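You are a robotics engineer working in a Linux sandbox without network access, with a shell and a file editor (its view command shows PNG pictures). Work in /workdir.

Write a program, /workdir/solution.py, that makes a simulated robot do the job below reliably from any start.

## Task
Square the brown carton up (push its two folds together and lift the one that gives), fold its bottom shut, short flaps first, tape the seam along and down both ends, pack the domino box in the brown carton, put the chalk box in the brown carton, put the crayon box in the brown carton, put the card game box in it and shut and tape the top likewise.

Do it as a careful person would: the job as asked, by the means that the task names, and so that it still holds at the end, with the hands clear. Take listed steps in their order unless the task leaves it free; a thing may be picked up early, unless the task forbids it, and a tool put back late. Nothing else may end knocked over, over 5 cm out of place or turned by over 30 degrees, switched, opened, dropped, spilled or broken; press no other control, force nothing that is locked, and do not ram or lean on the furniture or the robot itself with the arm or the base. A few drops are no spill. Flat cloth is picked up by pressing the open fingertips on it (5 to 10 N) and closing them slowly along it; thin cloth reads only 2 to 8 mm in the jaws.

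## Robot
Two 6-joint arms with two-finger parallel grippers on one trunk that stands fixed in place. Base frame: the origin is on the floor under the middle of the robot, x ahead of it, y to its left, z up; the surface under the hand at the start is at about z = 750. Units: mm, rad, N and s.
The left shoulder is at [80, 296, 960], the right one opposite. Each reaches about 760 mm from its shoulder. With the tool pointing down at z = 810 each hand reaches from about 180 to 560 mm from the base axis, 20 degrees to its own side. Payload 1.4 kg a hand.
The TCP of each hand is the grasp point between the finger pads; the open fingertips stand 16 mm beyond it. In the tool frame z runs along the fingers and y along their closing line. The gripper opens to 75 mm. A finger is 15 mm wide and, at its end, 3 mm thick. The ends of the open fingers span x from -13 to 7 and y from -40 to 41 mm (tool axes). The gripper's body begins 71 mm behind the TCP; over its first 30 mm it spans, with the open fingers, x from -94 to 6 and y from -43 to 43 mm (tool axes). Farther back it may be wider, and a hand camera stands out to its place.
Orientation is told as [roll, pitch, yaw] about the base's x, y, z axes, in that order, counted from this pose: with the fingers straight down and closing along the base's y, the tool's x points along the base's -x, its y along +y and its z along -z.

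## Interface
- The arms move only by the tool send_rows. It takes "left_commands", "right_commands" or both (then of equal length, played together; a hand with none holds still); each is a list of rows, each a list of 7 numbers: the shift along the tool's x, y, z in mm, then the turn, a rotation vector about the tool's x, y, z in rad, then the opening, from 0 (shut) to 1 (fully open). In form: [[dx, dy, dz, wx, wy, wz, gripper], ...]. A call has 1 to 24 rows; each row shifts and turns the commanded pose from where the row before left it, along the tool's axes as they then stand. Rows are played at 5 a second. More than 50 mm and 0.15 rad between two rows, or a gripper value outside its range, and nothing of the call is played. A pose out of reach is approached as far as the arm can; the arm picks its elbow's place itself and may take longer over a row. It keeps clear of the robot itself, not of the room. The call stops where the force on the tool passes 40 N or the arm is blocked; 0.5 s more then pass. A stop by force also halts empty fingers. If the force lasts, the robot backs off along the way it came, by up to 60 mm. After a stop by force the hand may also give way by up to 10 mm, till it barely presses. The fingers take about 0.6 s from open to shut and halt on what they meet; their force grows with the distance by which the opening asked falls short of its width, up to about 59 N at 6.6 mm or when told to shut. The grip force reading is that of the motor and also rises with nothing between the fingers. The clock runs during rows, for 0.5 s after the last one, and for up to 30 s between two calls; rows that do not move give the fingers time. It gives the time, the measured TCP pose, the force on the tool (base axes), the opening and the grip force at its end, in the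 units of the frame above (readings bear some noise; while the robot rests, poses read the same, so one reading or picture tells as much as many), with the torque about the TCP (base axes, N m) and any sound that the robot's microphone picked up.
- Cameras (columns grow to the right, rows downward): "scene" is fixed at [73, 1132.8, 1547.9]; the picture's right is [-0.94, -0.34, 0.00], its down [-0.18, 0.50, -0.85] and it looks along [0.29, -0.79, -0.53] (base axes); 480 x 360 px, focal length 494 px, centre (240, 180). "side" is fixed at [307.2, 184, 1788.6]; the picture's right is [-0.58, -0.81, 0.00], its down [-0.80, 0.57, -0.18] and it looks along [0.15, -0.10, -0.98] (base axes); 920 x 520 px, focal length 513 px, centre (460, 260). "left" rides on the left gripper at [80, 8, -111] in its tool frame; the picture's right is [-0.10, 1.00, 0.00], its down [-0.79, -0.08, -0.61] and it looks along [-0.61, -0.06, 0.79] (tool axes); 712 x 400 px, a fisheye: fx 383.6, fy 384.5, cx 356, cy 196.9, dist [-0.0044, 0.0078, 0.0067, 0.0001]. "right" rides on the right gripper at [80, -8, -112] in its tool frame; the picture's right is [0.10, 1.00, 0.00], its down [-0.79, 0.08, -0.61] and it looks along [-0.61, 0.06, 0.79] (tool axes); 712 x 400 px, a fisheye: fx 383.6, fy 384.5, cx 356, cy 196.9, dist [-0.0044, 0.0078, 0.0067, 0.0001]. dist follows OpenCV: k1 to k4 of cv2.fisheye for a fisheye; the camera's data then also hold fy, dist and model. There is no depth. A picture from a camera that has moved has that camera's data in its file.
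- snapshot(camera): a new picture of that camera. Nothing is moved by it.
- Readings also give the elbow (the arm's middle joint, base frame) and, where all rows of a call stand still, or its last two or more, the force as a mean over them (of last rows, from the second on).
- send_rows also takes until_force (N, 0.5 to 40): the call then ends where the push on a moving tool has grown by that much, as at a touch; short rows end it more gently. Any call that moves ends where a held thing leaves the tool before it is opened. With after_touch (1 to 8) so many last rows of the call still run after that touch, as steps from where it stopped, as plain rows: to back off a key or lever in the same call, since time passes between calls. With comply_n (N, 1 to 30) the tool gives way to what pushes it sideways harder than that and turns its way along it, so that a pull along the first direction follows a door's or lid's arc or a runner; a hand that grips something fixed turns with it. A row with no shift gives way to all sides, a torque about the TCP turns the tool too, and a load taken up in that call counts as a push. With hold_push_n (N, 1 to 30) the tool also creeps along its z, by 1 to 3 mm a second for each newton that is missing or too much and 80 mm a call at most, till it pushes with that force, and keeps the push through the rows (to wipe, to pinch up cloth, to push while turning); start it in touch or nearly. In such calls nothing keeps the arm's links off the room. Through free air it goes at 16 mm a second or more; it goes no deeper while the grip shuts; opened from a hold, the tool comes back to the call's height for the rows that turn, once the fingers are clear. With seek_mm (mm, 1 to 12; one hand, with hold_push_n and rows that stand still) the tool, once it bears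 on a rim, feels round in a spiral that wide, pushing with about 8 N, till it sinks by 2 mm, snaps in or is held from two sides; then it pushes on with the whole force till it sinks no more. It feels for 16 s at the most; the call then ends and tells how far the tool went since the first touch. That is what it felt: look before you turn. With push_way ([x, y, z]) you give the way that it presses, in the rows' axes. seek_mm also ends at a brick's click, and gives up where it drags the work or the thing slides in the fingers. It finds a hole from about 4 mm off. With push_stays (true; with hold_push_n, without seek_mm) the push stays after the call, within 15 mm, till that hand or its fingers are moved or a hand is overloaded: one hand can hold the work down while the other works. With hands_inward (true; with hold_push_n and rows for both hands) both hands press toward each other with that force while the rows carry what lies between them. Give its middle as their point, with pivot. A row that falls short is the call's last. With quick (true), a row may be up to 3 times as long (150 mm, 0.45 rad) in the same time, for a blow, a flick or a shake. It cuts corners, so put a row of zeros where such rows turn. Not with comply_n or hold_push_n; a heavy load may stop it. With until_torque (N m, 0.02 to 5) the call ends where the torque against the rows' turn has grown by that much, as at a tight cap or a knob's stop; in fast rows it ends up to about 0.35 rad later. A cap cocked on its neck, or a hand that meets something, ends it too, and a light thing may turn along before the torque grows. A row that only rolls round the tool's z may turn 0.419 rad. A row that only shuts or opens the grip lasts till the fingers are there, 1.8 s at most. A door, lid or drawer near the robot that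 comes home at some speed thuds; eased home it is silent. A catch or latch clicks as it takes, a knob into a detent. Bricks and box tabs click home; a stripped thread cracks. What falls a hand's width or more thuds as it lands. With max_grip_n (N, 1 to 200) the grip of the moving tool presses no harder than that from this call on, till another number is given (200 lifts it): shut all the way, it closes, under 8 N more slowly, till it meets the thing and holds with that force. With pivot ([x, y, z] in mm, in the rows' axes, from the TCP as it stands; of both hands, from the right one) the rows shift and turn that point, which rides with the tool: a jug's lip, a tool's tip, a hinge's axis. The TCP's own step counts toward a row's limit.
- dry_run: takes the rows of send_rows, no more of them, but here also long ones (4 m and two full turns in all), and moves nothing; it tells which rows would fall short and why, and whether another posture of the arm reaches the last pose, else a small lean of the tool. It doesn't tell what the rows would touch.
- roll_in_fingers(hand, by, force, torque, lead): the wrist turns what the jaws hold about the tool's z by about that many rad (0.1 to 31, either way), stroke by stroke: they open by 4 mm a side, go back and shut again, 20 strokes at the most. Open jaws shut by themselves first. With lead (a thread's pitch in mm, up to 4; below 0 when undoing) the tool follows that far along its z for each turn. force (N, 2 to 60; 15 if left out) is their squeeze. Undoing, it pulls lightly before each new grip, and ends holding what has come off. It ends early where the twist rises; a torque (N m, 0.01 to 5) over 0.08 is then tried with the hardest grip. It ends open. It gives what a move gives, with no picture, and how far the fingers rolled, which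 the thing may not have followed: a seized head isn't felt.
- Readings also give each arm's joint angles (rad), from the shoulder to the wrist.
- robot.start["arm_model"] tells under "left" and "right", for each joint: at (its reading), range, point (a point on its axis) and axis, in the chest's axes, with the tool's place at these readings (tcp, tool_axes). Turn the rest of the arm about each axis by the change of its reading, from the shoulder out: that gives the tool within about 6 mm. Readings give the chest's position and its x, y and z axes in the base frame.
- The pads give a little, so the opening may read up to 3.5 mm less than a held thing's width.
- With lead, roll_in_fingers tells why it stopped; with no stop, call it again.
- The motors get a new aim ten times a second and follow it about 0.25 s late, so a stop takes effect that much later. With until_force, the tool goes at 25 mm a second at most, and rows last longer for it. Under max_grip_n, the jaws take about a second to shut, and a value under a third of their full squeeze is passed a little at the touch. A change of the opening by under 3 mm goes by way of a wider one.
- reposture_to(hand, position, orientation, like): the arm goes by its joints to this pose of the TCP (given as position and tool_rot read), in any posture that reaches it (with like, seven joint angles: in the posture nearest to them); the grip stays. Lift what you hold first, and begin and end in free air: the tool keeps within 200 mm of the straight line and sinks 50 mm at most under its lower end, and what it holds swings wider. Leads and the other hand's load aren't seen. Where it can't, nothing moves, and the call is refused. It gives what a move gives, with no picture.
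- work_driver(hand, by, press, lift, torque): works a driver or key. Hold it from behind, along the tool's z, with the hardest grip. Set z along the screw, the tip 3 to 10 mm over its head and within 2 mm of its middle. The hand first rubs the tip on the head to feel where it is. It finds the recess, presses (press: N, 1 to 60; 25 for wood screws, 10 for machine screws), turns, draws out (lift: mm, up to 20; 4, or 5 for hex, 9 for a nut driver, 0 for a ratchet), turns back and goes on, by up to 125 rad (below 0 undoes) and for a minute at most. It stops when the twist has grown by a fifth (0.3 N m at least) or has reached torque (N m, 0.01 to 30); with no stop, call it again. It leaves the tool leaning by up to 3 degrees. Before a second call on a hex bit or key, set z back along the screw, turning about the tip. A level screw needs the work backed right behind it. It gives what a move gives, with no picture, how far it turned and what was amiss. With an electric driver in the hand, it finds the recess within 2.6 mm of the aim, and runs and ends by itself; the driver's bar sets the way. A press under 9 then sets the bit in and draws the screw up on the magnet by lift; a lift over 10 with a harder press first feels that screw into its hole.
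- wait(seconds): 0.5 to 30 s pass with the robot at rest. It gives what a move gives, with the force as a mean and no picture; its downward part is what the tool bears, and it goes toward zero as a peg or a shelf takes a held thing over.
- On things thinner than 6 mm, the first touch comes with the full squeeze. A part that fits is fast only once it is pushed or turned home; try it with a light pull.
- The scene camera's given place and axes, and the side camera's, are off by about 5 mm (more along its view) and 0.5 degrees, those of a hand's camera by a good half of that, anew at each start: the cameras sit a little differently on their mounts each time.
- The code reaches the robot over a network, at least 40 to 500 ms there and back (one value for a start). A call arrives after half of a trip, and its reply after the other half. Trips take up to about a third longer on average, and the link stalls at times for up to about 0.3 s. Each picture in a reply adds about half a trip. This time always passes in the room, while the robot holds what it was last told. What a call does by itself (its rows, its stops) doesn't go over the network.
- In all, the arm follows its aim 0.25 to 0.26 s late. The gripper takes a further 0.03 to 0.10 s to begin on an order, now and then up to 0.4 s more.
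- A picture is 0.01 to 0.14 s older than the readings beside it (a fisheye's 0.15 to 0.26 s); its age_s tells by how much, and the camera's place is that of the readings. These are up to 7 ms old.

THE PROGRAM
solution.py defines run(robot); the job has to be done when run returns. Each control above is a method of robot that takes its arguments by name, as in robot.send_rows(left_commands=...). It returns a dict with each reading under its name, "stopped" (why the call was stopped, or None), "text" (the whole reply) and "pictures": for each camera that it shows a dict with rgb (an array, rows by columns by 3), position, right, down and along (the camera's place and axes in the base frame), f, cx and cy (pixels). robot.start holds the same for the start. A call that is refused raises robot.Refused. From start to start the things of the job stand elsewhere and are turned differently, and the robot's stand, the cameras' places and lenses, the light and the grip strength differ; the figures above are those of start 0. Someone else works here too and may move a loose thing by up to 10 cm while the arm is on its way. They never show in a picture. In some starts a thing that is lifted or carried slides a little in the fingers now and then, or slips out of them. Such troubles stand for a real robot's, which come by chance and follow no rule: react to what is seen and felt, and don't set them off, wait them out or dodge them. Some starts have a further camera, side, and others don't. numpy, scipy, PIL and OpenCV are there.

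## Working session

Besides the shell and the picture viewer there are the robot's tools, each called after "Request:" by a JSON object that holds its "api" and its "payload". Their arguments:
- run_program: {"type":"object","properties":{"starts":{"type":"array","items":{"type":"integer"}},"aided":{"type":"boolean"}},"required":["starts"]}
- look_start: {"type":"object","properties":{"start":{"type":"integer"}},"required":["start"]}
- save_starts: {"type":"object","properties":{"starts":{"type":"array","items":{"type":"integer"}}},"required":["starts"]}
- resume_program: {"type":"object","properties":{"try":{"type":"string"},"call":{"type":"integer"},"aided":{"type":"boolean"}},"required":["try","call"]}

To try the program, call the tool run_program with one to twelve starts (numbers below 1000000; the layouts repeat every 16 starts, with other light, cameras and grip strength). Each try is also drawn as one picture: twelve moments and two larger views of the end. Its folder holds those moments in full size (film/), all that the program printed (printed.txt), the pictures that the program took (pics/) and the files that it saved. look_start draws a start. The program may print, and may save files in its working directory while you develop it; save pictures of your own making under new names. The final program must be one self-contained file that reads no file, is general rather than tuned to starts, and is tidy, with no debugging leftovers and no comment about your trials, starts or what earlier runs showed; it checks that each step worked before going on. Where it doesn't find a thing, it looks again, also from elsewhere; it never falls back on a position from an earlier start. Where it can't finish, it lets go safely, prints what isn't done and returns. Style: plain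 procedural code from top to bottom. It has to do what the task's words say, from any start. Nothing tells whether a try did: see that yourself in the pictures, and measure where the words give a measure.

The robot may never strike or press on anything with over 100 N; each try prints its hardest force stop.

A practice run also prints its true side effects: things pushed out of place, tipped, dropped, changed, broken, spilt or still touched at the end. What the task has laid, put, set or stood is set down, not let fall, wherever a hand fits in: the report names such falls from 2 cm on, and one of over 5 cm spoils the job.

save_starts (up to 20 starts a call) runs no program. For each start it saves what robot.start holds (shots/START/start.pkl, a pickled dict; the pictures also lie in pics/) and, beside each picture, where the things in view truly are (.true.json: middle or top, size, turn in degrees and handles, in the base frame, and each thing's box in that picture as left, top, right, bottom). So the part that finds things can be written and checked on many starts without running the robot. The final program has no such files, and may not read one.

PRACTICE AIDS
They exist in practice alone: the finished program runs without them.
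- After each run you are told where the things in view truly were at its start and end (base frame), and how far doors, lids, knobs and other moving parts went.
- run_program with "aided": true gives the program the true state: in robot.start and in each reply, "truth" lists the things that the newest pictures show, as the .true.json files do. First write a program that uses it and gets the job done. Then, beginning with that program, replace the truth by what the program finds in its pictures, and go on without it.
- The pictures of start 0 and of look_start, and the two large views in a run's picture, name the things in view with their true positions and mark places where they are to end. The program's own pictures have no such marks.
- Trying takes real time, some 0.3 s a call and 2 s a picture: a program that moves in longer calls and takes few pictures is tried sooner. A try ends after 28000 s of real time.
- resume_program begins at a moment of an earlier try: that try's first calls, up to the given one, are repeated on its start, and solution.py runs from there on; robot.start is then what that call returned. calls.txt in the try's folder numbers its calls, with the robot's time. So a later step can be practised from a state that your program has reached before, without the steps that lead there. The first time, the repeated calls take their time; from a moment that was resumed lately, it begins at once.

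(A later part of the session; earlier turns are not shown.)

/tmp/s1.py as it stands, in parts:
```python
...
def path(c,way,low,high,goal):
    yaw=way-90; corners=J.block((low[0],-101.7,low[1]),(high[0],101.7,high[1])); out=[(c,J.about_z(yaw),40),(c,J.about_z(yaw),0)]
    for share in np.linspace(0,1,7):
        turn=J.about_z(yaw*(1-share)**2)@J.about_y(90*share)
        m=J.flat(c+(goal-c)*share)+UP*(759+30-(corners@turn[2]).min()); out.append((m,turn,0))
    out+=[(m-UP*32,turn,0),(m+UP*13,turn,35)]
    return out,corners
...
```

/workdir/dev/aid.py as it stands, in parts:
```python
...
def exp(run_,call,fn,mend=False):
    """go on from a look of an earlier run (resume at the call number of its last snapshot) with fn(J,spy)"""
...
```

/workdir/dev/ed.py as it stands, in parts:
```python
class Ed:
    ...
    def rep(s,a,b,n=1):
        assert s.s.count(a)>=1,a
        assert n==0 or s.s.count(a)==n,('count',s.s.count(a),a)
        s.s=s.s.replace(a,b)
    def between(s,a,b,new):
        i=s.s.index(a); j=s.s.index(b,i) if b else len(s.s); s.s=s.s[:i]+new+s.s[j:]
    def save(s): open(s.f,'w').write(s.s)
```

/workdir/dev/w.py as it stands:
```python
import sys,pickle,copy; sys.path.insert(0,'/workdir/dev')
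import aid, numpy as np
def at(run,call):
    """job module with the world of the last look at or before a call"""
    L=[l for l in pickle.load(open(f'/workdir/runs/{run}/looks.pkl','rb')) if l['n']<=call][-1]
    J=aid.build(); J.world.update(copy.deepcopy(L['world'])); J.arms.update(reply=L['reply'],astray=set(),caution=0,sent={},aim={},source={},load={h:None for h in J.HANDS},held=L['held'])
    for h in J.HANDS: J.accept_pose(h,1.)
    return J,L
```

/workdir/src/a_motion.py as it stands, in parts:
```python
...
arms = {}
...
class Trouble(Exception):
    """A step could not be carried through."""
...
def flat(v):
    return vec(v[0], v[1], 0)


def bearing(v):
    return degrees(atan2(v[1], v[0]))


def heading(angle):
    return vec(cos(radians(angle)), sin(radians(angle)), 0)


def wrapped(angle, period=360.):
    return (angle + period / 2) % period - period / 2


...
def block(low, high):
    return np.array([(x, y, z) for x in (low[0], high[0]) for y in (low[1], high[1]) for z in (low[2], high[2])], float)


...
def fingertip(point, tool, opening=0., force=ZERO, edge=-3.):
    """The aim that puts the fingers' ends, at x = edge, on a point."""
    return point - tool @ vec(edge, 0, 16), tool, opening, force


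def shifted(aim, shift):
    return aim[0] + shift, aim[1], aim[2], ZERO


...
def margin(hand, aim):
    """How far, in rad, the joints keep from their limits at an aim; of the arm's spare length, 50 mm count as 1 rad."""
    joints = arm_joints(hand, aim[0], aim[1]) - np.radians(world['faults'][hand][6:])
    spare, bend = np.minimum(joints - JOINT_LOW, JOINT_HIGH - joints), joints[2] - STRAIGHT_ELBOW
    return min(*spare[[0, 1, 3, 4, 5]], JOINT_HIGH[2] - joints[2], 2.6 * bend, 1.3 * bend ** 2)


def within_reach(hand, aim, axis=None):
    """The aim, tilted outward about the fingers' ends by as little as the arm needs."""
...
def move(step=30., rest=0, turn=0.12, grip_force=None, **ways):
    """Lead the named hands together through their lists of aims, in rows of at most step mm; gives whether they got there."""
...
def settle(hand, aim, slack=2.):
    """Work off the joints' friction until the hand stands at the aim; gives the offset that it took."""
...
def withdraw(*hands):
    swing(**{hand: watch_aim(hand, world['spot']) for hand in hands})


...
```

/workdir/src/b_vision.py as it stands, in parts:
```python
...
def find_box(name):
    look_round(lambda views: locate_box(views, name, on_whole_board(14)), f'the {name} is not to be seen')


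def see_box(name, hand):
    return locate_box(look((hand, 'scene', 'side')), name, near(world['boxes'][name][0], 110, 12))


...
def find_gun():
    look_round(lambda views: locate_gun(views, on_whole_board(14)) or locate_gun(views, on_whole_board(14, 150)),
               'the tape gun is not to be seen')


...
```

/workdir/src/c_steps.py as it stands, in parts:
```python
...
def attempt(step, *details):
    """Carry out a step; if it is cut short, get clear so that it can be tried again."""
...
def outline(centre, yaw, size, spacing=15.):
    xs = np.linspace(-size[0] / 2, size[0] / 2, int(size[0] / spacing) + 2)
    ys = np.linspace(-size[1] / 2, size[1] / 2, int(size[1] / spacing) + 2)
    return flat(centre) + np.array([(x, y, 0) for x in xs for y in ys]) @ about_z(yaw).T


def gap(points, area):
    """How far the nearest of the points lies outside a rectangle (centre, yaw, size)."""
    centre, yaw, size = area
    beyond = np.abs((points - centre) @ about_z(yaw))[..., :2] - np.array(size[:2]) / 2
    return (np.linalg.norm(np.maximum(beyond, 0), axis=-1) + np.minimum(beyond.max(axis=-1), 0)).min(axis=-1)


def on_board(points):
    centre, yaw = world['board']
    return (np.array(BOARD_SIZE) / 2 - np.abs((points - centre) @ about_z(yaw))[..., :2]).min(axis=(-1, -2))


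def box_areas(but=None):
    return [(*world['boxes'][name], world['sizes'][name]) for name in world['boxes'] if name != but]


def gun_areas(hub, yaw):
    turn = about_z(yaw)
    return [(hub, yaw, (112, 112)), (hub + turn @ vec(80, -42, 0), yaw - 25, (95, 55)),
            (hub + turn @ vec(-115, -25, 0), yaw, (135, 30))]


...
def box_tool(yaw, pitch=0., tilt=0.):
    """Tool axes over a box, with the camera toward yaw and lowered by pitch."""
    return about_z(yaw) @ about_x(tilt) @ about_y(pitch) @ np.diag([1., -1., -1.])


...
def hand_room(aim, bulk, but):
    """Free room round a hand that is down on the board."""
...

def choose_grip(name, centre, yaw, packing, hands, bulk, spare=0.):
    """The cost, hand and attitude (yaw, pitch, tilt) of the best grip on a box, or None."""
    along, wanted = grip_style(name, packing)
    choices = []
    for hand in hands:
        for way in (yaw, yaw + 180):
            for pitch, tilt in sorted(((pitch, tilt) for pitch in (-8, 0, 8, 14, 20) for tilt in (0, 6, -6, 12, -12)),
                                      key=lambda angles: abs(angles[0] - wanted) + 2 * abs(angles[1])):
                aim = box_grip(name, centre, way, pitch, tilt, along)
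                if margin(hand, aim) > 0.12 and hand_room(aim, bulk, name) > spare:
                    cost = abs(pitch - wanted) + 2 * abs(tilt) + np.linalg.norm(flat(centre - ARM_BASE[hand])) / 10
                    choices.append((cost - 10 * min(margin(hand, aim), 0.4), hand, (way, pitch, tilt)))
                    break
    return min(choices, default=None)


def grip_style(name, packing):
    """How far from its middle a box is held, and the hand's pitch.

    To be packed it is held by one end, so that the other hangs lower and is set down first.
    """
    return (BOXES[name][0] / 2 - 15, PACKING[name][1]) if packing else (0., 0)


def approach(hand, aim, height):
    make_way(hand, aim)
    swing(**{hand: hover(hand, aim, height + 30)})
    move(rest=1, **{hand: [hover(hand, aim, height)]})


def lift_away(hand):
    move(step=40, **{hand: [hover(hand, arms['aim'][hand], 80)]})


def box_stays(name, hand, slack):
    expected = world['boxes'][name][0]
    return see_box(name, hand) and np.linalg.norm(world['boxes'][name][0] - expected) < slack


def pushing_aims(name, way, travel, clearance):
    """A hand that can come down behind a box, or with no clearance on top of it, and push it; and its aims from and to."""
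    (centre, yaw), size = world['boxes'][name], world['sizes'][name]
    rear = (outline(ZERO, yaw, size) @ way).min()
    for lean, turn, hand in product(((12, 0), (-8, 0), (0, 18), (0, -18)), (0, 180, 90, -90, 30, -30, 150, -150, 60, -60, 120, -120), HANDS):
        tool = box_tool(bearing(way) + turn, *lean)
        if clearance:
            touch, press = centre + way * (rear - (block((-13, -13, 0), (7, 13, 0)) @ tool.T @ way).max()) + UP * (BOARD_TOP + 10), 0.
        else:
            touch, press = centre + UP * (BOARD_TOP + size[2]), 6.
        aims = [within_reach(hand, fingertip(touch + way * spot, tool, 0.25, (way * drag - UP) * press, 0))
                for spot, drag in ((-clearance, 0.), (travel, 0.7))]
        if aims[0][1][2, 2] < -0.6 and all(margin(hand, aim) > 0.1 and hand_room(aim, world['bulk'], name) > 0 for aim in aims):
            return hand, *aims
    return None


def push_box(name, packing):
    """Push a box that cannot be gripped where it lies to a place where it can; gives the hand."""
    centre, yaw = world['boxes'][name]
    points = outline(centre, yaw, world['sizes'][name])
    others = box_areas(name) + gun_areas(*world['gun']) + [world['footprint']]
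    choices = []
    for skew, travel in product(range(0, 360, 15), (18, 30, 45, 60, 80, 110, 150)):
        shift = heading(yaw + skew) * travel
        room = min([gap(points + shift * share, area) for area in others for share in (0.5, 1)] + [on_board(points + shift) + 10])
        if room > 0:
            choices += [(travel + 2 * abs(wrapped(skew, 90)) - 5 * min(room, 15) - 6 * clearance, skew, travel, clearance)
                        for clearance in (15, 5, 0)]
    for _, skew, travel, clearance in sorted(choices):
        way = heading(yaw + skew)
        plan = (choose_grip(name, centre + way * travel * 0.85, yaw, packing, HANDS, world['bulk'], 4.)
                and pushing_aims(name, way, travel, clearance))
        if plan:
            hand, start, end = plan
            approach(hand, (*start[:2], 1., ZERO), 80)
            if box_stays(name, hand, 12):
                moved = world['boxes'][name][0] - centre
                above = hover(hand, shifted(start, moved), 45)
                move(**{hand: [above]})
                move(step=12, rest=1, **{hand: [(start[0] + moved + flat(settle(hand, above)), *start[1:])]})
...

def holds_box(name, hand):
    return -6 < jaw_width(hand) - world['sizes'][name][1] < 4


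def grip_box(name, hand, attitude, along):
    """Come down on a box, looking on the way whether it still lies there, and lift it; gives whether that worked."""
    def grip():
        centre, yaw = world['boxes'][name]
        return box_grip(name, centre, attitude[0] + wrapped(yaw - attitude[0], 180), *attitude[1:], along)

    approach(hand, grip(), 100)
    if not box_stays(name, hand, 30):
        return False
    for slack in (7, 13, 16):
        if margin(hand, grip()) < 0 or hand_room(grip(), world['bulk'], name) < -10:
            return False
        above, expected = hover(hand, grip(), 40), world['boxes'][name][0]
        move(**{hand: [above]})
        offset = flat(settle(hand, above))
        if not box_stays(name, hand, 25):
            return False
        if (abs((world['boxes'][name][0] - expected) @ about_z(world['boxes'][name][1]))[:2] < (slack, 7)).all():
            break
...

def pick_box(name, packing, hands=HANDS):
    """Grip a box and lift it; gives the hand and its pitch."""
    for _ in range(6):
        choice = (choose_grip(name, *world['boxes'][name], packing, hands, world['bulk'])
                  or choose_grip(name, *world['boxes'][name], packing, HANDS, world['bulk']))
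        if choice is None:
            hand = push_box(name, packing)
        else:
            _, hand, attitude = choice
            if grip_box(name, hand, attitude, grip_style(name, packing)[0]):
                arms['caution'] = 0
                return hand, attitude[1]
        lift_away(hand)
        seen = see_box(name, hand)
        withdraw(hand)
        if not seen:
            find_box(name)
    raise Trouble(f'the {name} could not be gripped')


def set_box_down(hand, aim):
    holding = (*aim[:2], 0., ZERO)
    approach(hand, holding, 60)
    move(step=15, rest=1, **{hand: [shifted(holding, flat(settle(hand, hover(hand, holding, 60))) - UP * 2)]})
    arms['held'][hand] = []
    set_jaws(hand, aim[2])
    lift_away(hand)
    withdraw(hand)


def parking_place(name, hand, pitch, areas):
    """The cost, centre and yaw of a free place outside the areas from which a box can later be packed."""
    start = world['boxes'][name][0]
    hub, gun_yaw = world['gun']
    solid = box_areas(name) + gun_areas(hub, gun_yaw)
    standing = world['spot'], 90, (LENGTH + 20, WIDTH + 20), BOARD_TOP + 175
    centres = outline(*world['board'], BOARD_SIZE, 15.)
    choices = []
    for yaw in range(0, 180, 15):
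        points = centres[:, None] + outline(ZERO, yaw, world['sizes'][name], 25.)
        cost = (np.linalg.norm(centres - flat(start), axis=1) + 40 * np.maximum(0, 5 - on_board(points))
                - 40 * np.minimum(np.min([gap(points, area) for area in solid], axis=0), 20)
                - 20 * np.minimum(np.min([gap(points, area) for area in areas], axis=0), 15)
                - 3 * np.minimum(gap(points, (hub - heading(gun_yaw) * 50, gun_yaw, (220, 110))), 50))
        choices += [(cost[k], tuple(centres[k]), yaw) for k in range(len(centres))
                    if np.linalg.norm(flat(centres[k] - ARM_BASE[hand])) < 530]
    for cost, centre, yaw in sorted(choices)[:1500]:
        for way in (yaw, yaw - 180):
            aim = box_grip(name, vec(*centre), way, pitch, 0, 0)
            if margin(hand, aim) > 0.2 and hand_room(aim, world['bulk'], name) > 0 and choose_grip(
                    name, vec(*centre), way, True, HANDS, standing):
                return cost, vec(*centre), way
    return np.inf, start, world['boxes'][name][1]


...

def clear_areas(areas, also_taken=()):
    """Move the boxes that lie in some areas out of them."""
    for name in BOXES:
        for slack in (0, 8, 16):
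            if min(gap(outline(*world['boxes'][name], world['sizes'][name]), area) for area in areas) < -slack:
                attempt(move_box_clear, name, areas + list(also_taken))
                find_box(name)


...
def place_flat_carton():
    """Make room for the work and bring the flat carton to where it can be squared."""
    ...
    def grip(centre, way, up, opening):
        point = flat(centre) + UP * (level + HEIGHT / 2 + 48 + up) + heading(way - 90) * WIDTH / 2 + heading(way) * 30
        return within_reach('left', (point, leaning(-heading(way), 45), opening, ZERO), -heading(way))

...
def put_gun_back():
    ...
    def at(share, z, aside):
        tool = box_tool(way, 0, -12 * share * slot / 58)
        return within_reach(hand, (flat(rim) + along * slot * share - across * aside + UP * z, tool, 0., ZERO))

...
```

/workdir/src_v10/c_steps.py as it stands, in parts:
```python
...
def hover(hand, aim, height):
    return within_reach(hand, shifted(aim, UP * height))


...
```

Request:
{"api": "resume_program", "payload": {"try": "069_start159", "call": 88, "aided": true}}

```text
start 159: the program ran to its end; ended at 211 s after 79 calls; force stops 0; side effects: none; picture: runs/070_start159/film.png
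truly, at the start (base frame, mm): brown carton middle [390.0, 30.0, 761.0], turned -90.0 degrees; domino box middle [478.0, 226.0, 777.0], turned -77.0 degrees; brown carton inside top [345.0, 30.0, 832.0], turned -90.0 degrees; chalk box middle [213.0, -34.0, 774.0], turned -99.0 degrees; crayon box middle [359.0, 306.0, 773.0], turned 56.0 degrees; card game box middle [435.0, -275.0, 771.0], turned 5.0 degrees; brown carton back bottom flap middle [304.0, -110.0, 770.0], turned to 0.0 degrees (shut 90.0, open 0.0); brown carton front bottom flap middle [304.0, 30.0, 761.0], turned to 0.0 degrees (shut 90.0, open 0.0); brown carton back wall middle [390.0, -110.0, 770.0], turned to 178.0 degrees (shut 90.0, open 0.0); brown carton left bottom flap middle [308.0, 60.0, 767.0], turned to 0.0 degrees (shut 90.0, open 0.0); base tier left door middle [336.0, 437.0, 871.0], turned to 0.0 degrees (shut 0.0, open 150.0); black work board middle [390.0, -40.0, 754.0], turned -90.0 degrees; base tier front snap bead middle [445.0, 439.0, 967.0], slid to 0.0 (shut 0.0, open 4.0); brown carton left wall middle [390.0, 60.0, 767.0], turned to 2.0 degrees (shut 90.0, open 0.0); base tier door frame middle [445.0, 437.0, 846.0], turned to 90.0 degrees (shut 0.0, open 90.0); brown carton left top flap middle [472.0, 60.0, 767.0], turned to 0.0 degrees (shut 90.0, open 0.0)
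truly, at the end (base frame, mm): domino box middle [530.0, 221.0, 777.0], turned -90.0 degrees; brown carton inside top [345.0, 30.0, 832.0], turned -90.0 degrees; chalk box middle [236.0, 35.0, 774.0], turned -98.0 degrees; crayon box middle [359.0, 306.0, 773.0], turned 55.0 degrees; card game box middle [435.0, -275.0, 771.0], turned 5.0 degrees; brown carton back bottom flap middle [304.0, -110.0, 770.0], turned to 0.0 degrees (shut 90.0, open 0.0); brown carton left bottom flap middle [308.0, 60.0, 767.0], turned to 0.0 degrees (shut 90.0, open 0.0); brown carton front bottom flap middle [304.0, 30.0, 761.0], turned to 0.0 degrees (shut 90.0, open 0.0); brown carton back wall middle [390.0, -110.0, 770.0], turned to 178.0 degrees (shut 90.0, open 0.0); brown carton left wall middle [390.0, 60.0, 767.0], turned to 2.0 degrees (shut 90.0, open 0.0); base tier left door middle [336.0, 437.0, 871.0], turned to 0.0 degrees (shut 0.0, open 150.0); black work board middle [390.0, -40.0, 754.0], turned -90.0 degrees; base tier front snap bead middle [445.0, 439.0, 967.0], slid to 0.0 (shut 0.0, open 4.0); brown carton back top flap middle [476.0, -110.0, 770.0], turned to 0.0 degrees (shut 90.0, open 0.0); brown carton left top flap middle [472.0, 60.0, 767.0], turned to 0.0 degrees (shut 90.0, open 0.0); brown carton front top flap middle [476.0, 30.0, 761.0], turned to 0.0 degrees (shut 90.0, open 0.0)
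truly, parts that move: brown carton back bottom flap turns from 90 (shut) to 0 (open) degrees: 0 at the start, 0 to 0 on the way, 0 at the end; brown carton front bottom flap turns from 90 (shut) to 0 (open) degrees: 0 at the start, 0 to 0 on the way, 0 at the end; brown carton back wall turns from 90 (shut) to 0 (open) degrees: 178 at the start, 178 to 178 on the way, 178 at the end; brown carton left bottom flap turns from 90 (shut) to 0 (open) degrees: 0 at the start, 0 to 0 on the way, 0 at the end; base tier left door turns from 0 (shut) to 150 (open) degrees: 0 at the start, 0 to 0 on the way, 0 at the end; base tier front snap bead slides from 0 (shut) to 4 (open) mm: 0 at the start, 0 to 0 on the way, 0 at the end; brown carton left wall turns from 90 (shut) to 0 (open) degrees: 2 at the start, 2 to 2 on the way, 2 at the end; base tier door frame turns from 0 (shut) to 90 (open) degrees: 90 at the start, 90 to 90 on the way, 90 at the end
Gave up (the chalk box could not be gripped). Not done: exp; end
t 210.5 cpu 20 MB 146 C 390 -41 766 top 1.00 0.00 0.00 az 90 th 2 b 0 ? 0 0 t 0 ? 0 0
```

```bash
cd /workdir && cut -c1-170 runs/070_start159/vis.txt; grep -v "look:" runs/070_start159/trace.txt | sed 's/| C.*t [0?] [0?] [0?] [0?]//' | cut -c1-230
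```

```text
0 c94 ok chalk box find_box e 0.6 0.8 -0.2  ((1.48),[(0.90),(0.30)]) cpu0
1 c99 ok chalk box see_box e 0.7 -0.7 0.1  ((0.91),[(0.72),(0.33)]) cpu3
2 c105 ok chalk box see_box e 1.7 -1.3 -0.2  ((0.87),[(0.83),(0.27)]) cpu0
3 c110 ok chalk box see_box e 1.5 -1.0 0.2  ((0.88),[(0.68),(0.29)]) cpu3
4 c116 ok chalk box see_box e 1.5 -1.7 0.1  ((0.86),[(0.82),(0.27)]) cpu0
5 c121 ok chalk box see_box e 1.4 -1.1 0.8  ((0.90),[(0.63),(0.28)]) cpu3
6 c127 ok chalk box see_box e 1.2 -1.7 0.3  ((0.87),[(0.82),(0.25)]) cpu0
7 c132 ok chalk box see_box e 1.2 -2.0 0.4  ((0.87),[(0.63),(0.28)]) cpu3
8 c138 ok chalk box see_box e 1.2 -1.1 -0.1  ((0.95),[(0.82),(0.25)]) cpu0
9 c144 ok chalk box see_box e -1.9 5.5 0.2  ((1.0),[(0.82),(0.26)]) cpu3
10 c151 ok chalk box see_box e -3.6 3.6 1.4  ((0.81),[(0.81),(0.20)]) cpu0
11 c156 ok chalk box see_box e -1.1 4.7 -0.1  ((1.0),[(0.80),(0.26)]) cpu3
12 c163 FAIL chalk box see_box e -4.9 6.5 1.6  ((0.93),[(0.78),(0.24)]) cpu0
12 c164 FAIL back_off Trouble('the chalk box could not be gripped') pick_box:242<move_box_clear:282<attempt:27<clear_areas:292<place_flat_carton:468 None cpu0
STEP 0 call 88 t 99.9
89 t101 REPOSTURE run:1016 l[0 0 0 F -0 1 1 w75]  domi 530 221 777 y-90 t0 chal 220 15 774 y-98 t0 cray 359 306 773 y55 t0 card 435 -275 771 y5 t0 
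90 t102 REPOSTURE run:1016 r[0 -0 -0 F 0 -0 1 w71]  
91 t104 run:1016 r[-0 2 -2 F 1 0 1 w75]  
95 t110 approach:120<push_box:169 r[2 3 1 F -1 0 -0 w75]  red  399 -400 788 y0 t0 
96 t112 approach:121<push_box:169 l[-2 -1 -0 F 1 -0 0 w75]  
97 t113 approach:122<push_box:169 l[-3 -0 1 F -0 0 1 w75]  
100 t116 push_box:173<pick_box:231 l[-1 -1 1 F -0 0 1 w35]  
101 t118 push_box:174<pick_box:231 l[3 0 1 F 0 -1 5 w19]  
102 t120 push_box:175<pick_box:231 l[26 -10 -3 F 0 -1 0 w19]  
103 t121 lift_away:126<pick_box:237 l[-1 4 -4 F -1 -0 -1 w19]  
106 t124 pick_box:239<move_box_clear:282 l[2 -3 -0 F -1 1 -1 w75]  
107 t128 approach:121<push_box:169 l[-3 1 -1 F -0 0 -0 w75]  
108 t129 approach:122<push_box:169 l[-2 -0 2 F 1 -0 0 w75]  
111 t132 push_box:173<pick_box:231 l[-1 1 -1 F 2 -1 -0 w50]  
112 t134 push_box:174<pick_box:231 l[2 3 1 F -0 -1 5 w19]  
113 t135 push_box:175<pick_box:231 l[26 -6 -4 F -0 1 1 w19]  
114 t137 lift_away:126<pick_box:237 l[0 3 -3 F -1 2 0 w19]  
117 t140 pick_box:239<move_box_clear:282 l[-2 -2 3 F 0 -1 2 w74]  
118 t144 approach:121<push_box:169 l[-0 1 1 F -1 2 -0 w74]  
119 t145 approach:122<push_box:169 l[1 1 1 F -1 -0 -0 w74]  
122 t148 push_box:173<pick_box:231 l[-1 1 1 F 2 -1 0 w44]  
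123 t149 push_box:174<pick_box:231 l[1 3 1 F 0 1 7 w18]  
124 t151 push_box:175<pick_box:231 l[18 -0 -1 F -0 1 6 w19]  chal 227 14 780 y-98 t16 
125 t152 lift_away:126<pick_box:237 l[-1 1 -4 F -1 1 1 w19]  chal 222 15 774 y-98 t0 
128 t155 pick_box:239<move_box_clear:282 l[0 -2 -0 F -1 0 -1 w75]  
129 t160 approach:121<push_box:169 l[1 2 2 F -0 1 0 w75]  
130 t161 approach:122<push_box:169 l[1 -0 3 F 0 -0 0 w75]  
133 t163 push_box:173<pick_box:231 l[1 1 0 F -0 1 0 w51]  
134 t166 push_box:174<pick_box:231 l[2 0 1 F 1 1 6 w18]  
135 t167 push_box:175<pick_box:231 l[25 -8 -3 F -1 0 1 w18]  chal 225 14 774 y-98 t0 
136 t168 lift_away:126<pick_box:237 l[-1 4 -1 F 0 1 -1 w18]  
139 t172 pick_box:239<move_box_clear:282 l[0 1 1 F 1 -0 1 w75]  
140 t175 approach:120<push_box:169 l[-1 1 0 F 1 -0 0 w75]  
141 t177 approach:121<push_box:169 r[-1 -5 0 F -2 -1 0 w75]  
142 t179 approach:122<push_box:169 r[-1 -3 2 F 0 -0 -0 w75]  
145 t181 push_box:173<pick_box:231 r[1 -2 2 F 1 1 0 w51]  
146 t182 push_box:174<pick_box:231 r[1 -1 2 F 1 2 -0 w31]  
147 t184 push_box:174<pick_box:231 r[1 4 4 F 0 -0 7 w19]  
148 t185 push_box:175<pick_box:231 r[-3 3 4 F -3 -3 7 w19]  chal 228 19 774 y-98 t0 
149 t186 lift_away:126<pick_box:237 r[1 1 -4 F 1 -0 -1 w19]  
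152 t190 pick_box:239<move_box_clear:282 r[1 2 2 F -1 0 2 w75]  
153 t194 approach:121<push_box:169 r[-4 -1 1 F -2 -2 0 w75]  
154 t195 approach:122<push_box:169 r[-2 -1 3 F -1 -1 1 w75]  
157 t198 push_box:173<pick_box:231 r[-3 1 4 F -1 -2 -1 w55]  
158 t198 push_box:174<pick_box:231 r[-2 2 3 F -1 -2 0 w35]  
159 t201 push_box:174<pick_box:231 r[0 6 4 F 1 0 8 w19]  
160 t203 push_box:175<pick_box:231 r[2 -0 4 F -2 -3 7 w19]  chal 236 35 774 y-98 t0 
161 t204 lift_away:126<pick_box:237 r[-0 -3 -6 F 2 2 0 w19]  
164 t207 pick_box:239<move_box_clear:282 r[2 1 0 F 0 1 1 w75]  
165 t208 back_off:9<run:1019 l[-1 1 -0 F -0 0 0 w75]  
166 t209 back_off:9<run:1019 r[2 1 -0 F -0 1 -0 w75]  
167 t210 back_off:21<run:1019 l[-0 -1 -1 F -0 1 -1 w75] r[2 1 0 F 0 0 1 w75]  
```

```bash
cd /workdir && python3 - <<'EOF'
import sys; sys.path.insert(0,'dev')
from ed import Ed
e=Ed('src/c_steps.py')
e.between("def pushing_aims(","def holds_box(",'''def pushing_aims(name, way, travel, clearance):
    """A hand that can come down behind a box and push it, and its aims from and to; or None."""
    centre, yaw = world['boxes'][name]
    rear = (outline(ZERO, yaw, world['sizes'][name]) @ way).min()
    turns = (0, 180, 90, -90, 30, -30, 150, -150, 60, -60, 120, -120)
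    for lean, turn, hand in product(((12, 0), (-8, 0), (0, 18), (0, -18)), turns, HANDS):
        tool = box_tool(bearing(way) + turn, *lean)
        behind = centre + way * (rear - (block((-13, -13, 0), (7, 13, 0)) @ tool.T @ way).max()) + UP * (BOARD_TOP + 10)
        aims = [within_reach(hand, fingertip(behind + way * spot, tool, 0.25, edge=0)) for spot in (-clearance, travel)]
        if aims[0][1][2, 2] < -0.6 and all(margin(hand, aim) > 0.1 and hand_room(aim, world['bulk'], name) > 0 for aim in aims):
            return hand, *aims
    return None


def push_box(name, packing):
    """Push a box that cannot be gripped where it lies to a place where it can; gives the hand, or None if there is no way."""
    centre, yaw = world['boxes'][name]
    points = outline(centre, yaw, world['sizes'][name])
    others = box_areas(name) + gun_areas(*world['gun']) + [world['footprint']]
    choices = []
    for skew, travel in product(range(0, 360, 15), (30, 45, 60, 80, 110, 150)):
        shift = heading(yaw + skew) * travel
        room = min([gap(points + shift * share, area) for area in others for share in (0.5, 1)] + [on_board(points + shift) + 10])
        if room > 0 and choose_grip(name, centre + shift * 0.85, yaw, packing, HANDS, world['bulk']):
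            choices += [(travel + 2 * abs(wrapped(skew, 90)) - 5 * min(room, 15) - 6 * clearance, skew, travel, clearance)
                        for clearance in (15, 5, -10)]
    for _, skew, travel, clearance in sorted(choices):
        way = heading(yaw + skew)
        plan = pushing_aims(name, way, travel, clearance)
        if plan:
            hand, start, end = plan
            approach(hand, (*start[:2], 1., ZERO), 80)
            if box_stays(name, hand, 12):
                above = hover(hand, shifted(start, world['boxes'][name][0] - centre), 45)
                move(**{hand: [above]})
                move(step=12, **{hand: [shifted(start, world['boxes'][name][0] - centre + flat(settle(hand, above)))]})
                move(step=12, rest=1, **{hand: [end]})
                world['boxes'][name] = centre + way * travel, yaw
            return hand
    return None


''')
e.between("def pick_box(","def set_box_down(",'''def pick_box(name, packing, hands=HANDS):
    """Grip a box and lift it, after pushing it free or else with little room to spare; gives the hand and its pitch."""
    for _ in range(7):
        grip_with = partial(choose_grip, name, *world['boxes'][name], packing, world['bulk'])
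        choice = grip_with(hands) or grip_with(HANDS)
        hand = None if choice else push_box(name, packing)
        if hand is None:
            choice = choice or next(filter(None, (grip_with(HANDS, spare) for spare in range(-2, -17, -2))), None)
            if choice is None:
                raise Trouble(f'the {name} is out of reach')
            _, hand, attitude = choice
            if grip_box(name, hand, attitude, grip_style(name, packing)[0]):
                arms['caution'] = 0
                return hand, attitude[1]
        lift_away(hand)
        seen = see_box(name, hand)
        withdraw(hand)
        if not seen:
            find_box(name)
    raise Trouble(f'the {name} could not be gripped')


''')
e.rep("def choose_grip(name, centre, yaw, packing, hands, bulk, spare=0.):","def choose_grip(name, centre, yaw, packing, bulk, hands=HANDS, spare=0.):")
e.rep("yaw, packing, HANDS, world['bulk']):","yaw, packing, world['bulk']):")
e.rep('''hand_room(aim, world['bulk'], name) > 0 and choose_grip(
                    name, vec(*centre), way, True, HANDS, standing):''','''hand_room(aim, world['bulk'], name) > 0 and choose_grip(name, vec(*centre), way, True, standing):''')
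e.rep('''    approach(hand, grip(), 100)
    if not box_stays(name, hand, 30):''','''    least_room = min(0., hand_room(grip(), world['bulk'], name)) - 10
    approach(hand, grip(), 100)
    if not box_stays(name, hand, 30):''')
e.rep("hand_room(grip(), world['bulk'], name) < -10:","hand_room(grip(), world['bulk'], name) < least_room:")
e.rep('''def clear_areas(areas, also_taken=()):
    """Move the boxes that lie in some areas out of them."""
    for name in BOXES:
        for slack in (0, 8, 16):
            if min(gap(outline(*world['boxes'][name], world['sizes'][name]), area) for area in areas) < -slack:
                attempt(move_box_clear, name, areas + list(also_taken))
                find_box(name)
''','''def clear_areas(areas, also_taken):
    """Move the boxes that lie in some areas out of them, as far as they can be gripped."""
    for name in BOXES:
        with suppress(Trouble):
            for slack in (0, 8, 16):
                if min(gap(outline(*world['boxes'][name], world['sizes'][name]), area) for area in areas) < -slack:
                    attempt(move_box_clear, name, areas + also_taken)
                    find_box(name)
''')
e.save()
EOF
grep -n "choose_grip" src/*.py dev/*.py | grep -v "^dev/t_" | cut -c1-190
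cat > dev/t_159.py <<'EOF'
import sys,time; sys.path.insert(0,'/workdir/dev')
from w import *
np.set_printoptions(precision=1,suppress=True,linewidth=200)
J,L=at('069_start159',88); W=J.world; n='chalk box'
class X(Exception): pass
def ap(hand,aim,h):
    f=sys._getframe(1).f_locals
    print(*(('push',hand,f['way'],f['travel'],f['clearance'],aim[0]) if 'travel' in f else ('grip',hand,f['attitude'],round(f['least_room']+10))),end=' '); raise X
J.approach=ap
for caution in (0,4,10):
  J.arms['caution']=caution
  for x in (204,210,216,222):
   for y in (15,-100):
    c=J.vec(x,y,0); W['boxes'][n]=c,82.; t=time.time(); print(caution,x,y,end=' ')
    try: J.pick_box(n,False)
    except X: pass
    except J.Trouble as e: print(e,end=' ')
    print(round(time.time()-t),'s')
EOF
python3 dev/t_159.py
```

```text
src/c_steps.py:95:def choose_grip(name, centre, yaw, packing, bulk, hands=HANDS, spare=0.):
src/c_steps.py:157:        if room > 0 and choose_grip(name, centre + shift * 0.85, yaw, packing, world['bulk']):
src/c_steps.py:224:        grip_with = partial(choose_grip, name, *world['boxes'][name], packing, world['bulk'])
src/c_steps.py:272:            if margin(hand, aim) > 0.2 and hand_room(aim, world['bulk'], name) > 0 and choose_grip(name, vec(*centre), way, True, standing):
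dev/x1.py:21:                if J.choose_grip(n,*J.world['boxes'][n],False,[h],J.world['bulk']):
0 204 15 push left [0.1 1.  0. ] 150 15 [196.4 -55.1 784.8] 2 s
0 204 -100 push left [0.1 1.  0. ] 150 15 [ 196.2 -169.3  784.9] 2 s
0 210 15 push left [0.1 1.  0. ] 80 15 [202.4 -55.1 784.8] 1 s
0 210 -100 push left [0.1 1.  0. ] 80 15 [ 202.2 -169.3  784.9] 1 s
0 216 15 push left [0.1 1.  0. ] 30 15 [208.4 -55.1 784.8] 0 s
0 216 -100 push left [0.1 1.  0. ] 30 15 [ 208.1 -169.3  784.9] 0 s
0 222 15 grip right (262.0, 0, -12) 0 0 s
0 222 -100 grip right (262.0, 0, -12) 0 0 s
4 204 15 the chalk box is out of reach 5 s
4 204 -100 the chalk box is out of reach 5 s
4 210 15 grip right (262.0, -8, -12) -12 5 s
4 210 -100 grip right (262.0, -8, -12) -12 5 s
4 216 15 grip right (262.0, -8, -12) -6 5 s
4 216 -100 grip right (262.0, -8, -12) -6 5 s
4 222 15 grip right (262.0, -8, -12) 0 0 s
4 222 -100 grip right (262.0, -8, -12) 0 0 s
10 204 15 the chalk box is out of reach 3 s
10 204 -100 the chalk box is out of reach 3 s
10 210 15 the chalk box is out of reach 3 s
10 210 -100 the chalk box is out of reach 3 s
10 216 15 grip right (262.0, -8, -12) -12 3 s
10 216 -100 grip right (262.0, -8, -12) -12 3 s
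10 222 15 grip right (262.0, -8, -12) -6 4 s
10 222 -100 grip right (262.0, -8, -12) -6 4 s
```

```bash
cd /workdir && sed -i 's/product(((12, 0), (-8, 0), (0, 18), (0, -18)), turns, HANDS)/product(((12, 0), (-8, 0), (-20, 0), (0, 18), (0, -18)), turns, HANDS)/' src/c_steps.py && python3 dev/t_159.py | tail -16
cat > solution.py <<'EOF'
import sys; sys.path.insert(0,'/workdir/dev')
import aid
def box(J,spy):
    J.arms['caution']=10
    J.withdraw('right'); J.find_box('chalk box'); J.place_flat_carton()
def gun(J,spy):
    J.find_gun(); J.put_gun_back()
def run(robot):
    t=robot.start['clock']
    (aid.exp('069_start159',88,box) if t<200 else aid.exp('069_start148',251,gun) if t<500 else aid.exp('069_start155',526,gun))(robot)
EOF
```

```text
4 204 15 the chalk box is out of reach 6 s
4 204 -100 the chalk box is out of reach 6 s
4 210 15 push left [0.1 1.  0. ] 110 15 [205.6 -55.6 784. ] 1 s
4 210 -100 push left [0.1 1.  0. ] 110 15 [ 204.9 -168.3  784.2] 1 s
4 216 15 push left [0.1 1.  0. ] 60 15 [211.6 -55.6 784. ] 0 s
4 216 -100 push left [0.1 1.  0. ] 60 15 [ 210.9 -168.3  784.2] 0 s
4 222 15 grip right (262.0, -8, -12) 0 0 s
4 222 -100 grip right (262.0, -8, -12) 0 0 s
10 204 15 the chalk box is out of reach 3 s
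10 204 -100 the chalk box is out of reach 3 s
10 210 15 the chalk box is out of reach 4 s
10 210 -100 the chalk box is out of reach 4 s
10 216 15 push left [0.1 1.  0. ] 110 15 [211.6 -55.6 784. ] 1 s
10 216 -100 push left [0.1 1.  0. ] 110 15 [ 210.9 -168.3  784.2] 1 s
10 222 15 push left [0.1 1.  0. ] 60 15 [217.6 -55.6 784. ] 0 s
10 222 -100 push right [0.1 1.  0. ] 60 15 [ 217.6 -170.6  784. ] 0 s
```

Request:
{"api": "resume_program", "payload": {"try": "069_start159", "call": 88, "aided": true}}

```text
start 159: the program ran to its end; ended at 228 s after 100 calls; force stops 0; side effects: none; picture: runs/071_start159/film.png
truly, at the start (base frame, mm): brown carton middle [390.0, 30.0, 761.0], turned -90.0 degrees; domino box middle [478.0, 226.0, 777.0], turned -77.0 degrees; brown carton inside top [345.0, 30.0, 832.0], turned -90.0 degrees; chalk box middle [213.0, -34.0, 774.0], turned -99.0 degrees; crayon box middle [359.0, 306.0, 773.0], turned 56.0 degrees; card game box middle [435.0, -275.0, 771.0], turned 5.0 degrees; brown carton back bottom flap middle [304.0, -110.0, 770.0], turned to 0.0 degrees (shut 90.0, open 0.0); brown carton front bottom flap middle [304.0, 30.0, 761.0], turned to 0.0 degrees (shut 90.0, open 0.0); brown carton back wall middle [390.0, -110.0, 770.0], turned to 178.0 degrees (shut 90.0, open 0.0); brown carton left bottom flap middle [308.0, 60.0, 767.0], turned to 0.0 degrees (shut 90.0, open 0.0); base tier left door middle [336.0, 437.0, 871.0], turned to 0.0 degrees (shut 0.0, open 150.0); black work board middle [390.0, -40.0, 754.0], turned -90.0 degrees; base tier front snap bead middle [445.0, 439.0, 967.0], slid to 0.0 (shut 0.0, open 4.0); brown carton left wall middle [390.0, 60.0, 767.0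], turned to 2.0 degrees (shut 90.0, open 0.0); base tier door frame middle [445.0, 437.0, 846.0], turned to 90.0 degrees (shut 0.0, open 90.0); brown carton left top flap middle [472.0, 60.0, 767.0], turned to 0.0 degrees (shut 90.0, open 0.0)
truly, at the end (base frame, mm): brown carton middle [390.0, 30.0, 761.0], turned -90.0 degrees; domino box middle [530.0, 221.0, 777.0], turned -90.0 degrees; brown carton inside top [345.0, 30.0, 832.0], turned -90.0 degrees; chalk box middle [231.0, -223.0, 774.0], turned 104.0 degrees; crayon box middle [359.0, 306.0, 773.0], turned 56.0 degrees; card game box middle [533.0, -261.0, 771.0], turned 59.0 degrees; base tier front snap bead middle [445.0, 439.0, 967.0], slid to 0.0 (shut 0.0, open 4.0); base tier left door middle [336.0, 437.0, 871.0], turned to 0.0 degrees (shut 0.0, open 150.0); brown carton back bottom flap middle [304.0, -110.0, 770.0], turned to 0.0 degrees (shut 90.0, open 0.0); base tier door frame middle [445.0, 437.0, 846.0], turned to 90.0 degrees (shut 0.0, open 90.0); brown carton back wall middle [390.0, -110.0, 770.0], turned to 178.0 degrees (shut 90.0, open 0.0); brown carton front bottom flap middle [304.0, 30.0, 761.0], turned to 0.0 degrees (shut 90.0, open 0.0); brown carton left bottom flap middle [308.0, 60.0, 767.0], turned to 0.0 degrees (shut 90.0, open 0.0); black work board middle [390.0, -40.0, 754.0], turned -90.0 degrees; brown carton left wall middle [390.0, 60.0, 767.0], turned to 2.0 degrees (shut 90.0, open 0.0); base tier right door middle [554.0, 437.0, 871.0], turned to 0.0 degrees (shut 0.0, open 150.0)
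truly, parts that move: brown carton back bottom flap turns from 90 (shut) to 0 (open) degrees: 0 at the start, 0 to 0 on the way, 0 at the end; brown carton front bottom flap turns from 90 (shut) to 0 (open) degrees: 0 at the start, 0 to 0 on the way, 0 at the end; brown carton back wall turns from 90 (shut) to 0 (open) degrees: 178 at the start, 178 to 178 on the way, 178 at the end; brown carton left bottom flap turns from 90 (shut) to 0 (open) degrees: 0 at the start, 0 to 0 on the way, 0 at the end; base tier left door turns from 0 (shut) to 150 (open) degrees: 0 at the start, 0 to 0 on the way, 0 at the end; base tier front snap bead slides from 0 (shut) to 4 (open) mm: 0 at the start, 0 to 0 on the way, 0 at the end; brown carton left wall turns from 90 (shut) to 0 (open) degrees: 2 at the start, 2 to 2 on the way, 2 at the end; base tier door frame turns from 0 (shut) to 90 (open) degrees: 90 at the start, 90 to 90 on the way, 90 at the end
All steps are done.
t 228.0 cpu 9 MB 149 C 390 -41 766 top 1.00 -0.00 0.00 az 90 th 2 b 0 ? 0 0 t ? ? ? ?
```

Request:
{"api": "resume_program", "payload": {"try": "069_start148", "call": 251, "aided": true}}

```text
start 148: the program ran to its end; ended at 523 s after 106 calls; force stops 1, the hardest at 40 N; side effects: none; picture: runs/072_start148/film.png
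truly, at the start (base frame, mm): brown carton middle [390.0, 180.0, 761.0], turned -90.0 degrees; domino box middle [539.0, 381.0, 777.0], turned -23.0 degrees; brown carton inside top [345.0, 180.0, 832.0], turned -90.0 degrees; chalk box middle [247.0, -127.0, 774.0], turned -58.0 degrees; crayon box middle [348.0, 376.0, 773.0], turned -96.0 degrees; card game box middle [550.0, 43.0, 771.0], turned -99.0 degrees; brown carton back bottom flap middle [304.0, 40.0, 770.0], turned to 0.0 degrees (shut 90.0, open 0.0); brown carton left bottom flap middle [308.0, 210.0, 767.0], turned to 0.0 degrees (shut 90.0, open 0.0); brown carton back wall middle [390.0, 40.0, 770.0], turned to 178.0 degrees (shut 90.0, open 0.0); brown carton front bottom flap middle [304.0, 180.0, 761.0], turned to 0.0 degrees (shut 90.0, open 0.0); brown carton left wall middle [390.0, 210.0, 767.0], turned to 2.0 degrees (shut 90.0, open 0.0); black work board middle [390.0, 110.0, 754.0], turned -90.0 degrees; brown carton back top flap middle [476.0, 40.0, 770.0], turned to 0.0 degrees (shut 90.0, open 0.0); brown carton left top flap middle [472.0, 210.0, 767.0], turned to 0.0 degrees (shut 90.0, open 0.0); brown carton front top flap middle [476.0, 180.0, 761.0], turned to 0.0 degrees (shut 90.0, open 0.0); base tier left door middle [336.0, 587.0, 871.0], turned to 0.0 degrees (shut 0.0, open 150.0)
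truly, at the end (base frame, mm): brown carton middle [366.0, -40.0, 880.0], turned -28.0 degrees; domino box middle [539.0, 381.0, 777.0], turned -23.0 degrees; brown carton inside top [400.0, 23.0, 925.0], turned -28.0 degrees; chalk box middle [236.0, -182.0, 774.0], turned -75.0 degrees; crayon box middle [348.0, 376.0, 773.0], turned -96.0 degrees; card game box middle [559.0, 193.0, 771.0], turned -89.0 degrees; brown carton left bottom flap middle [342.0, 53.0, 929.0], turned to 87.8 degrees (shut 90.0, open 0.0); brown carton front bottom flap middle [380.0, -15.0, 953.0], turned to 52.8 degrees (shut 90.0, open 0.0); brown carton left wall middle [311.0, 70.0, 880.0], turned to 88.7 degrees (shut 90.0, open 0.0); brown carton back bottom flap middle [423.0, 60.0, 953.0], turned to 52.8 degrees (shut 90.0, open 0.0); brown carton back wall middle [436.0, 85.0, 880.0], turned to 91.3 degrees (shut 90.0, open 0.0); brown carton right bottom flap middle [460.0, -8.0, 929.0], turned to 87.8 degrees (shut 90.0, open 0.0); brown carton left top flap middle [311.0, 70.0, 798.0], turned to 0.0 degrees (shut 90.0, open 0.0); brown carton front top flap middle [367.0, -40.0, 794.0], turned to 1.0 degrees (shut 90.0, open 0.0); brown carton right wall middle [491.0, -25.0, 880.0], turned to 88.7 degrees (shut 90.0, open 0.0); brown carton back top flap middle [436.0, 85.0, 794.0], turned to 0.4 degrees (shut 90.0, open 0.0)
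truly, parts that move: brown carton back bottom flap turns from 90 (shut) to 0 (open) degrees: 0 at the start, 0 to 90.3 on the way, 52.8 at the end; brown carton left bottom flap turns from 90 (shut) to 0 (open) degrees: 0 at the start, 0 to 143.6 on the way, 87.8 at the end; brown carton back wall turns from 90 (shut) to 0 (open) degrees: 178 at the start, 45 to 178 on the way, 91.3 at the end; brown carton front bottom flap turns from 90 (shut) to 0 (open) degrees: 0 at the start, 0 to 90.3 on the way, 52.8 at the end; brown carton left wall turns from 90 (shut) to 0 (open) degrees: 2 at the start, 2 to 135 on the way, 88.7 at the end; brown carton back top flap turns from 90 (shut) to 0 (open) degrees: 0 at the start, -3.1 to 1.4 on the way, 0.4 at the end; brown carton left top flap turns from 90 (shut) to 0 (open) degrees: 0 at the start, 0 to 0 on the way, 0 at the end; brown carton front top flap turns from 90 (shut) to 0 (open) degrees: 0 at the start, 0 to 4.6 on the way, 1 at the end
Gave up (the tape gun could not be gripped). Not done: exp; end
t 523.4 cpu 6 MB 157 C 401 22 880 top -0.00 -0.00 -1.00 az 152 th 89 b 88 88 53 53 t 0 ? 1 0
```

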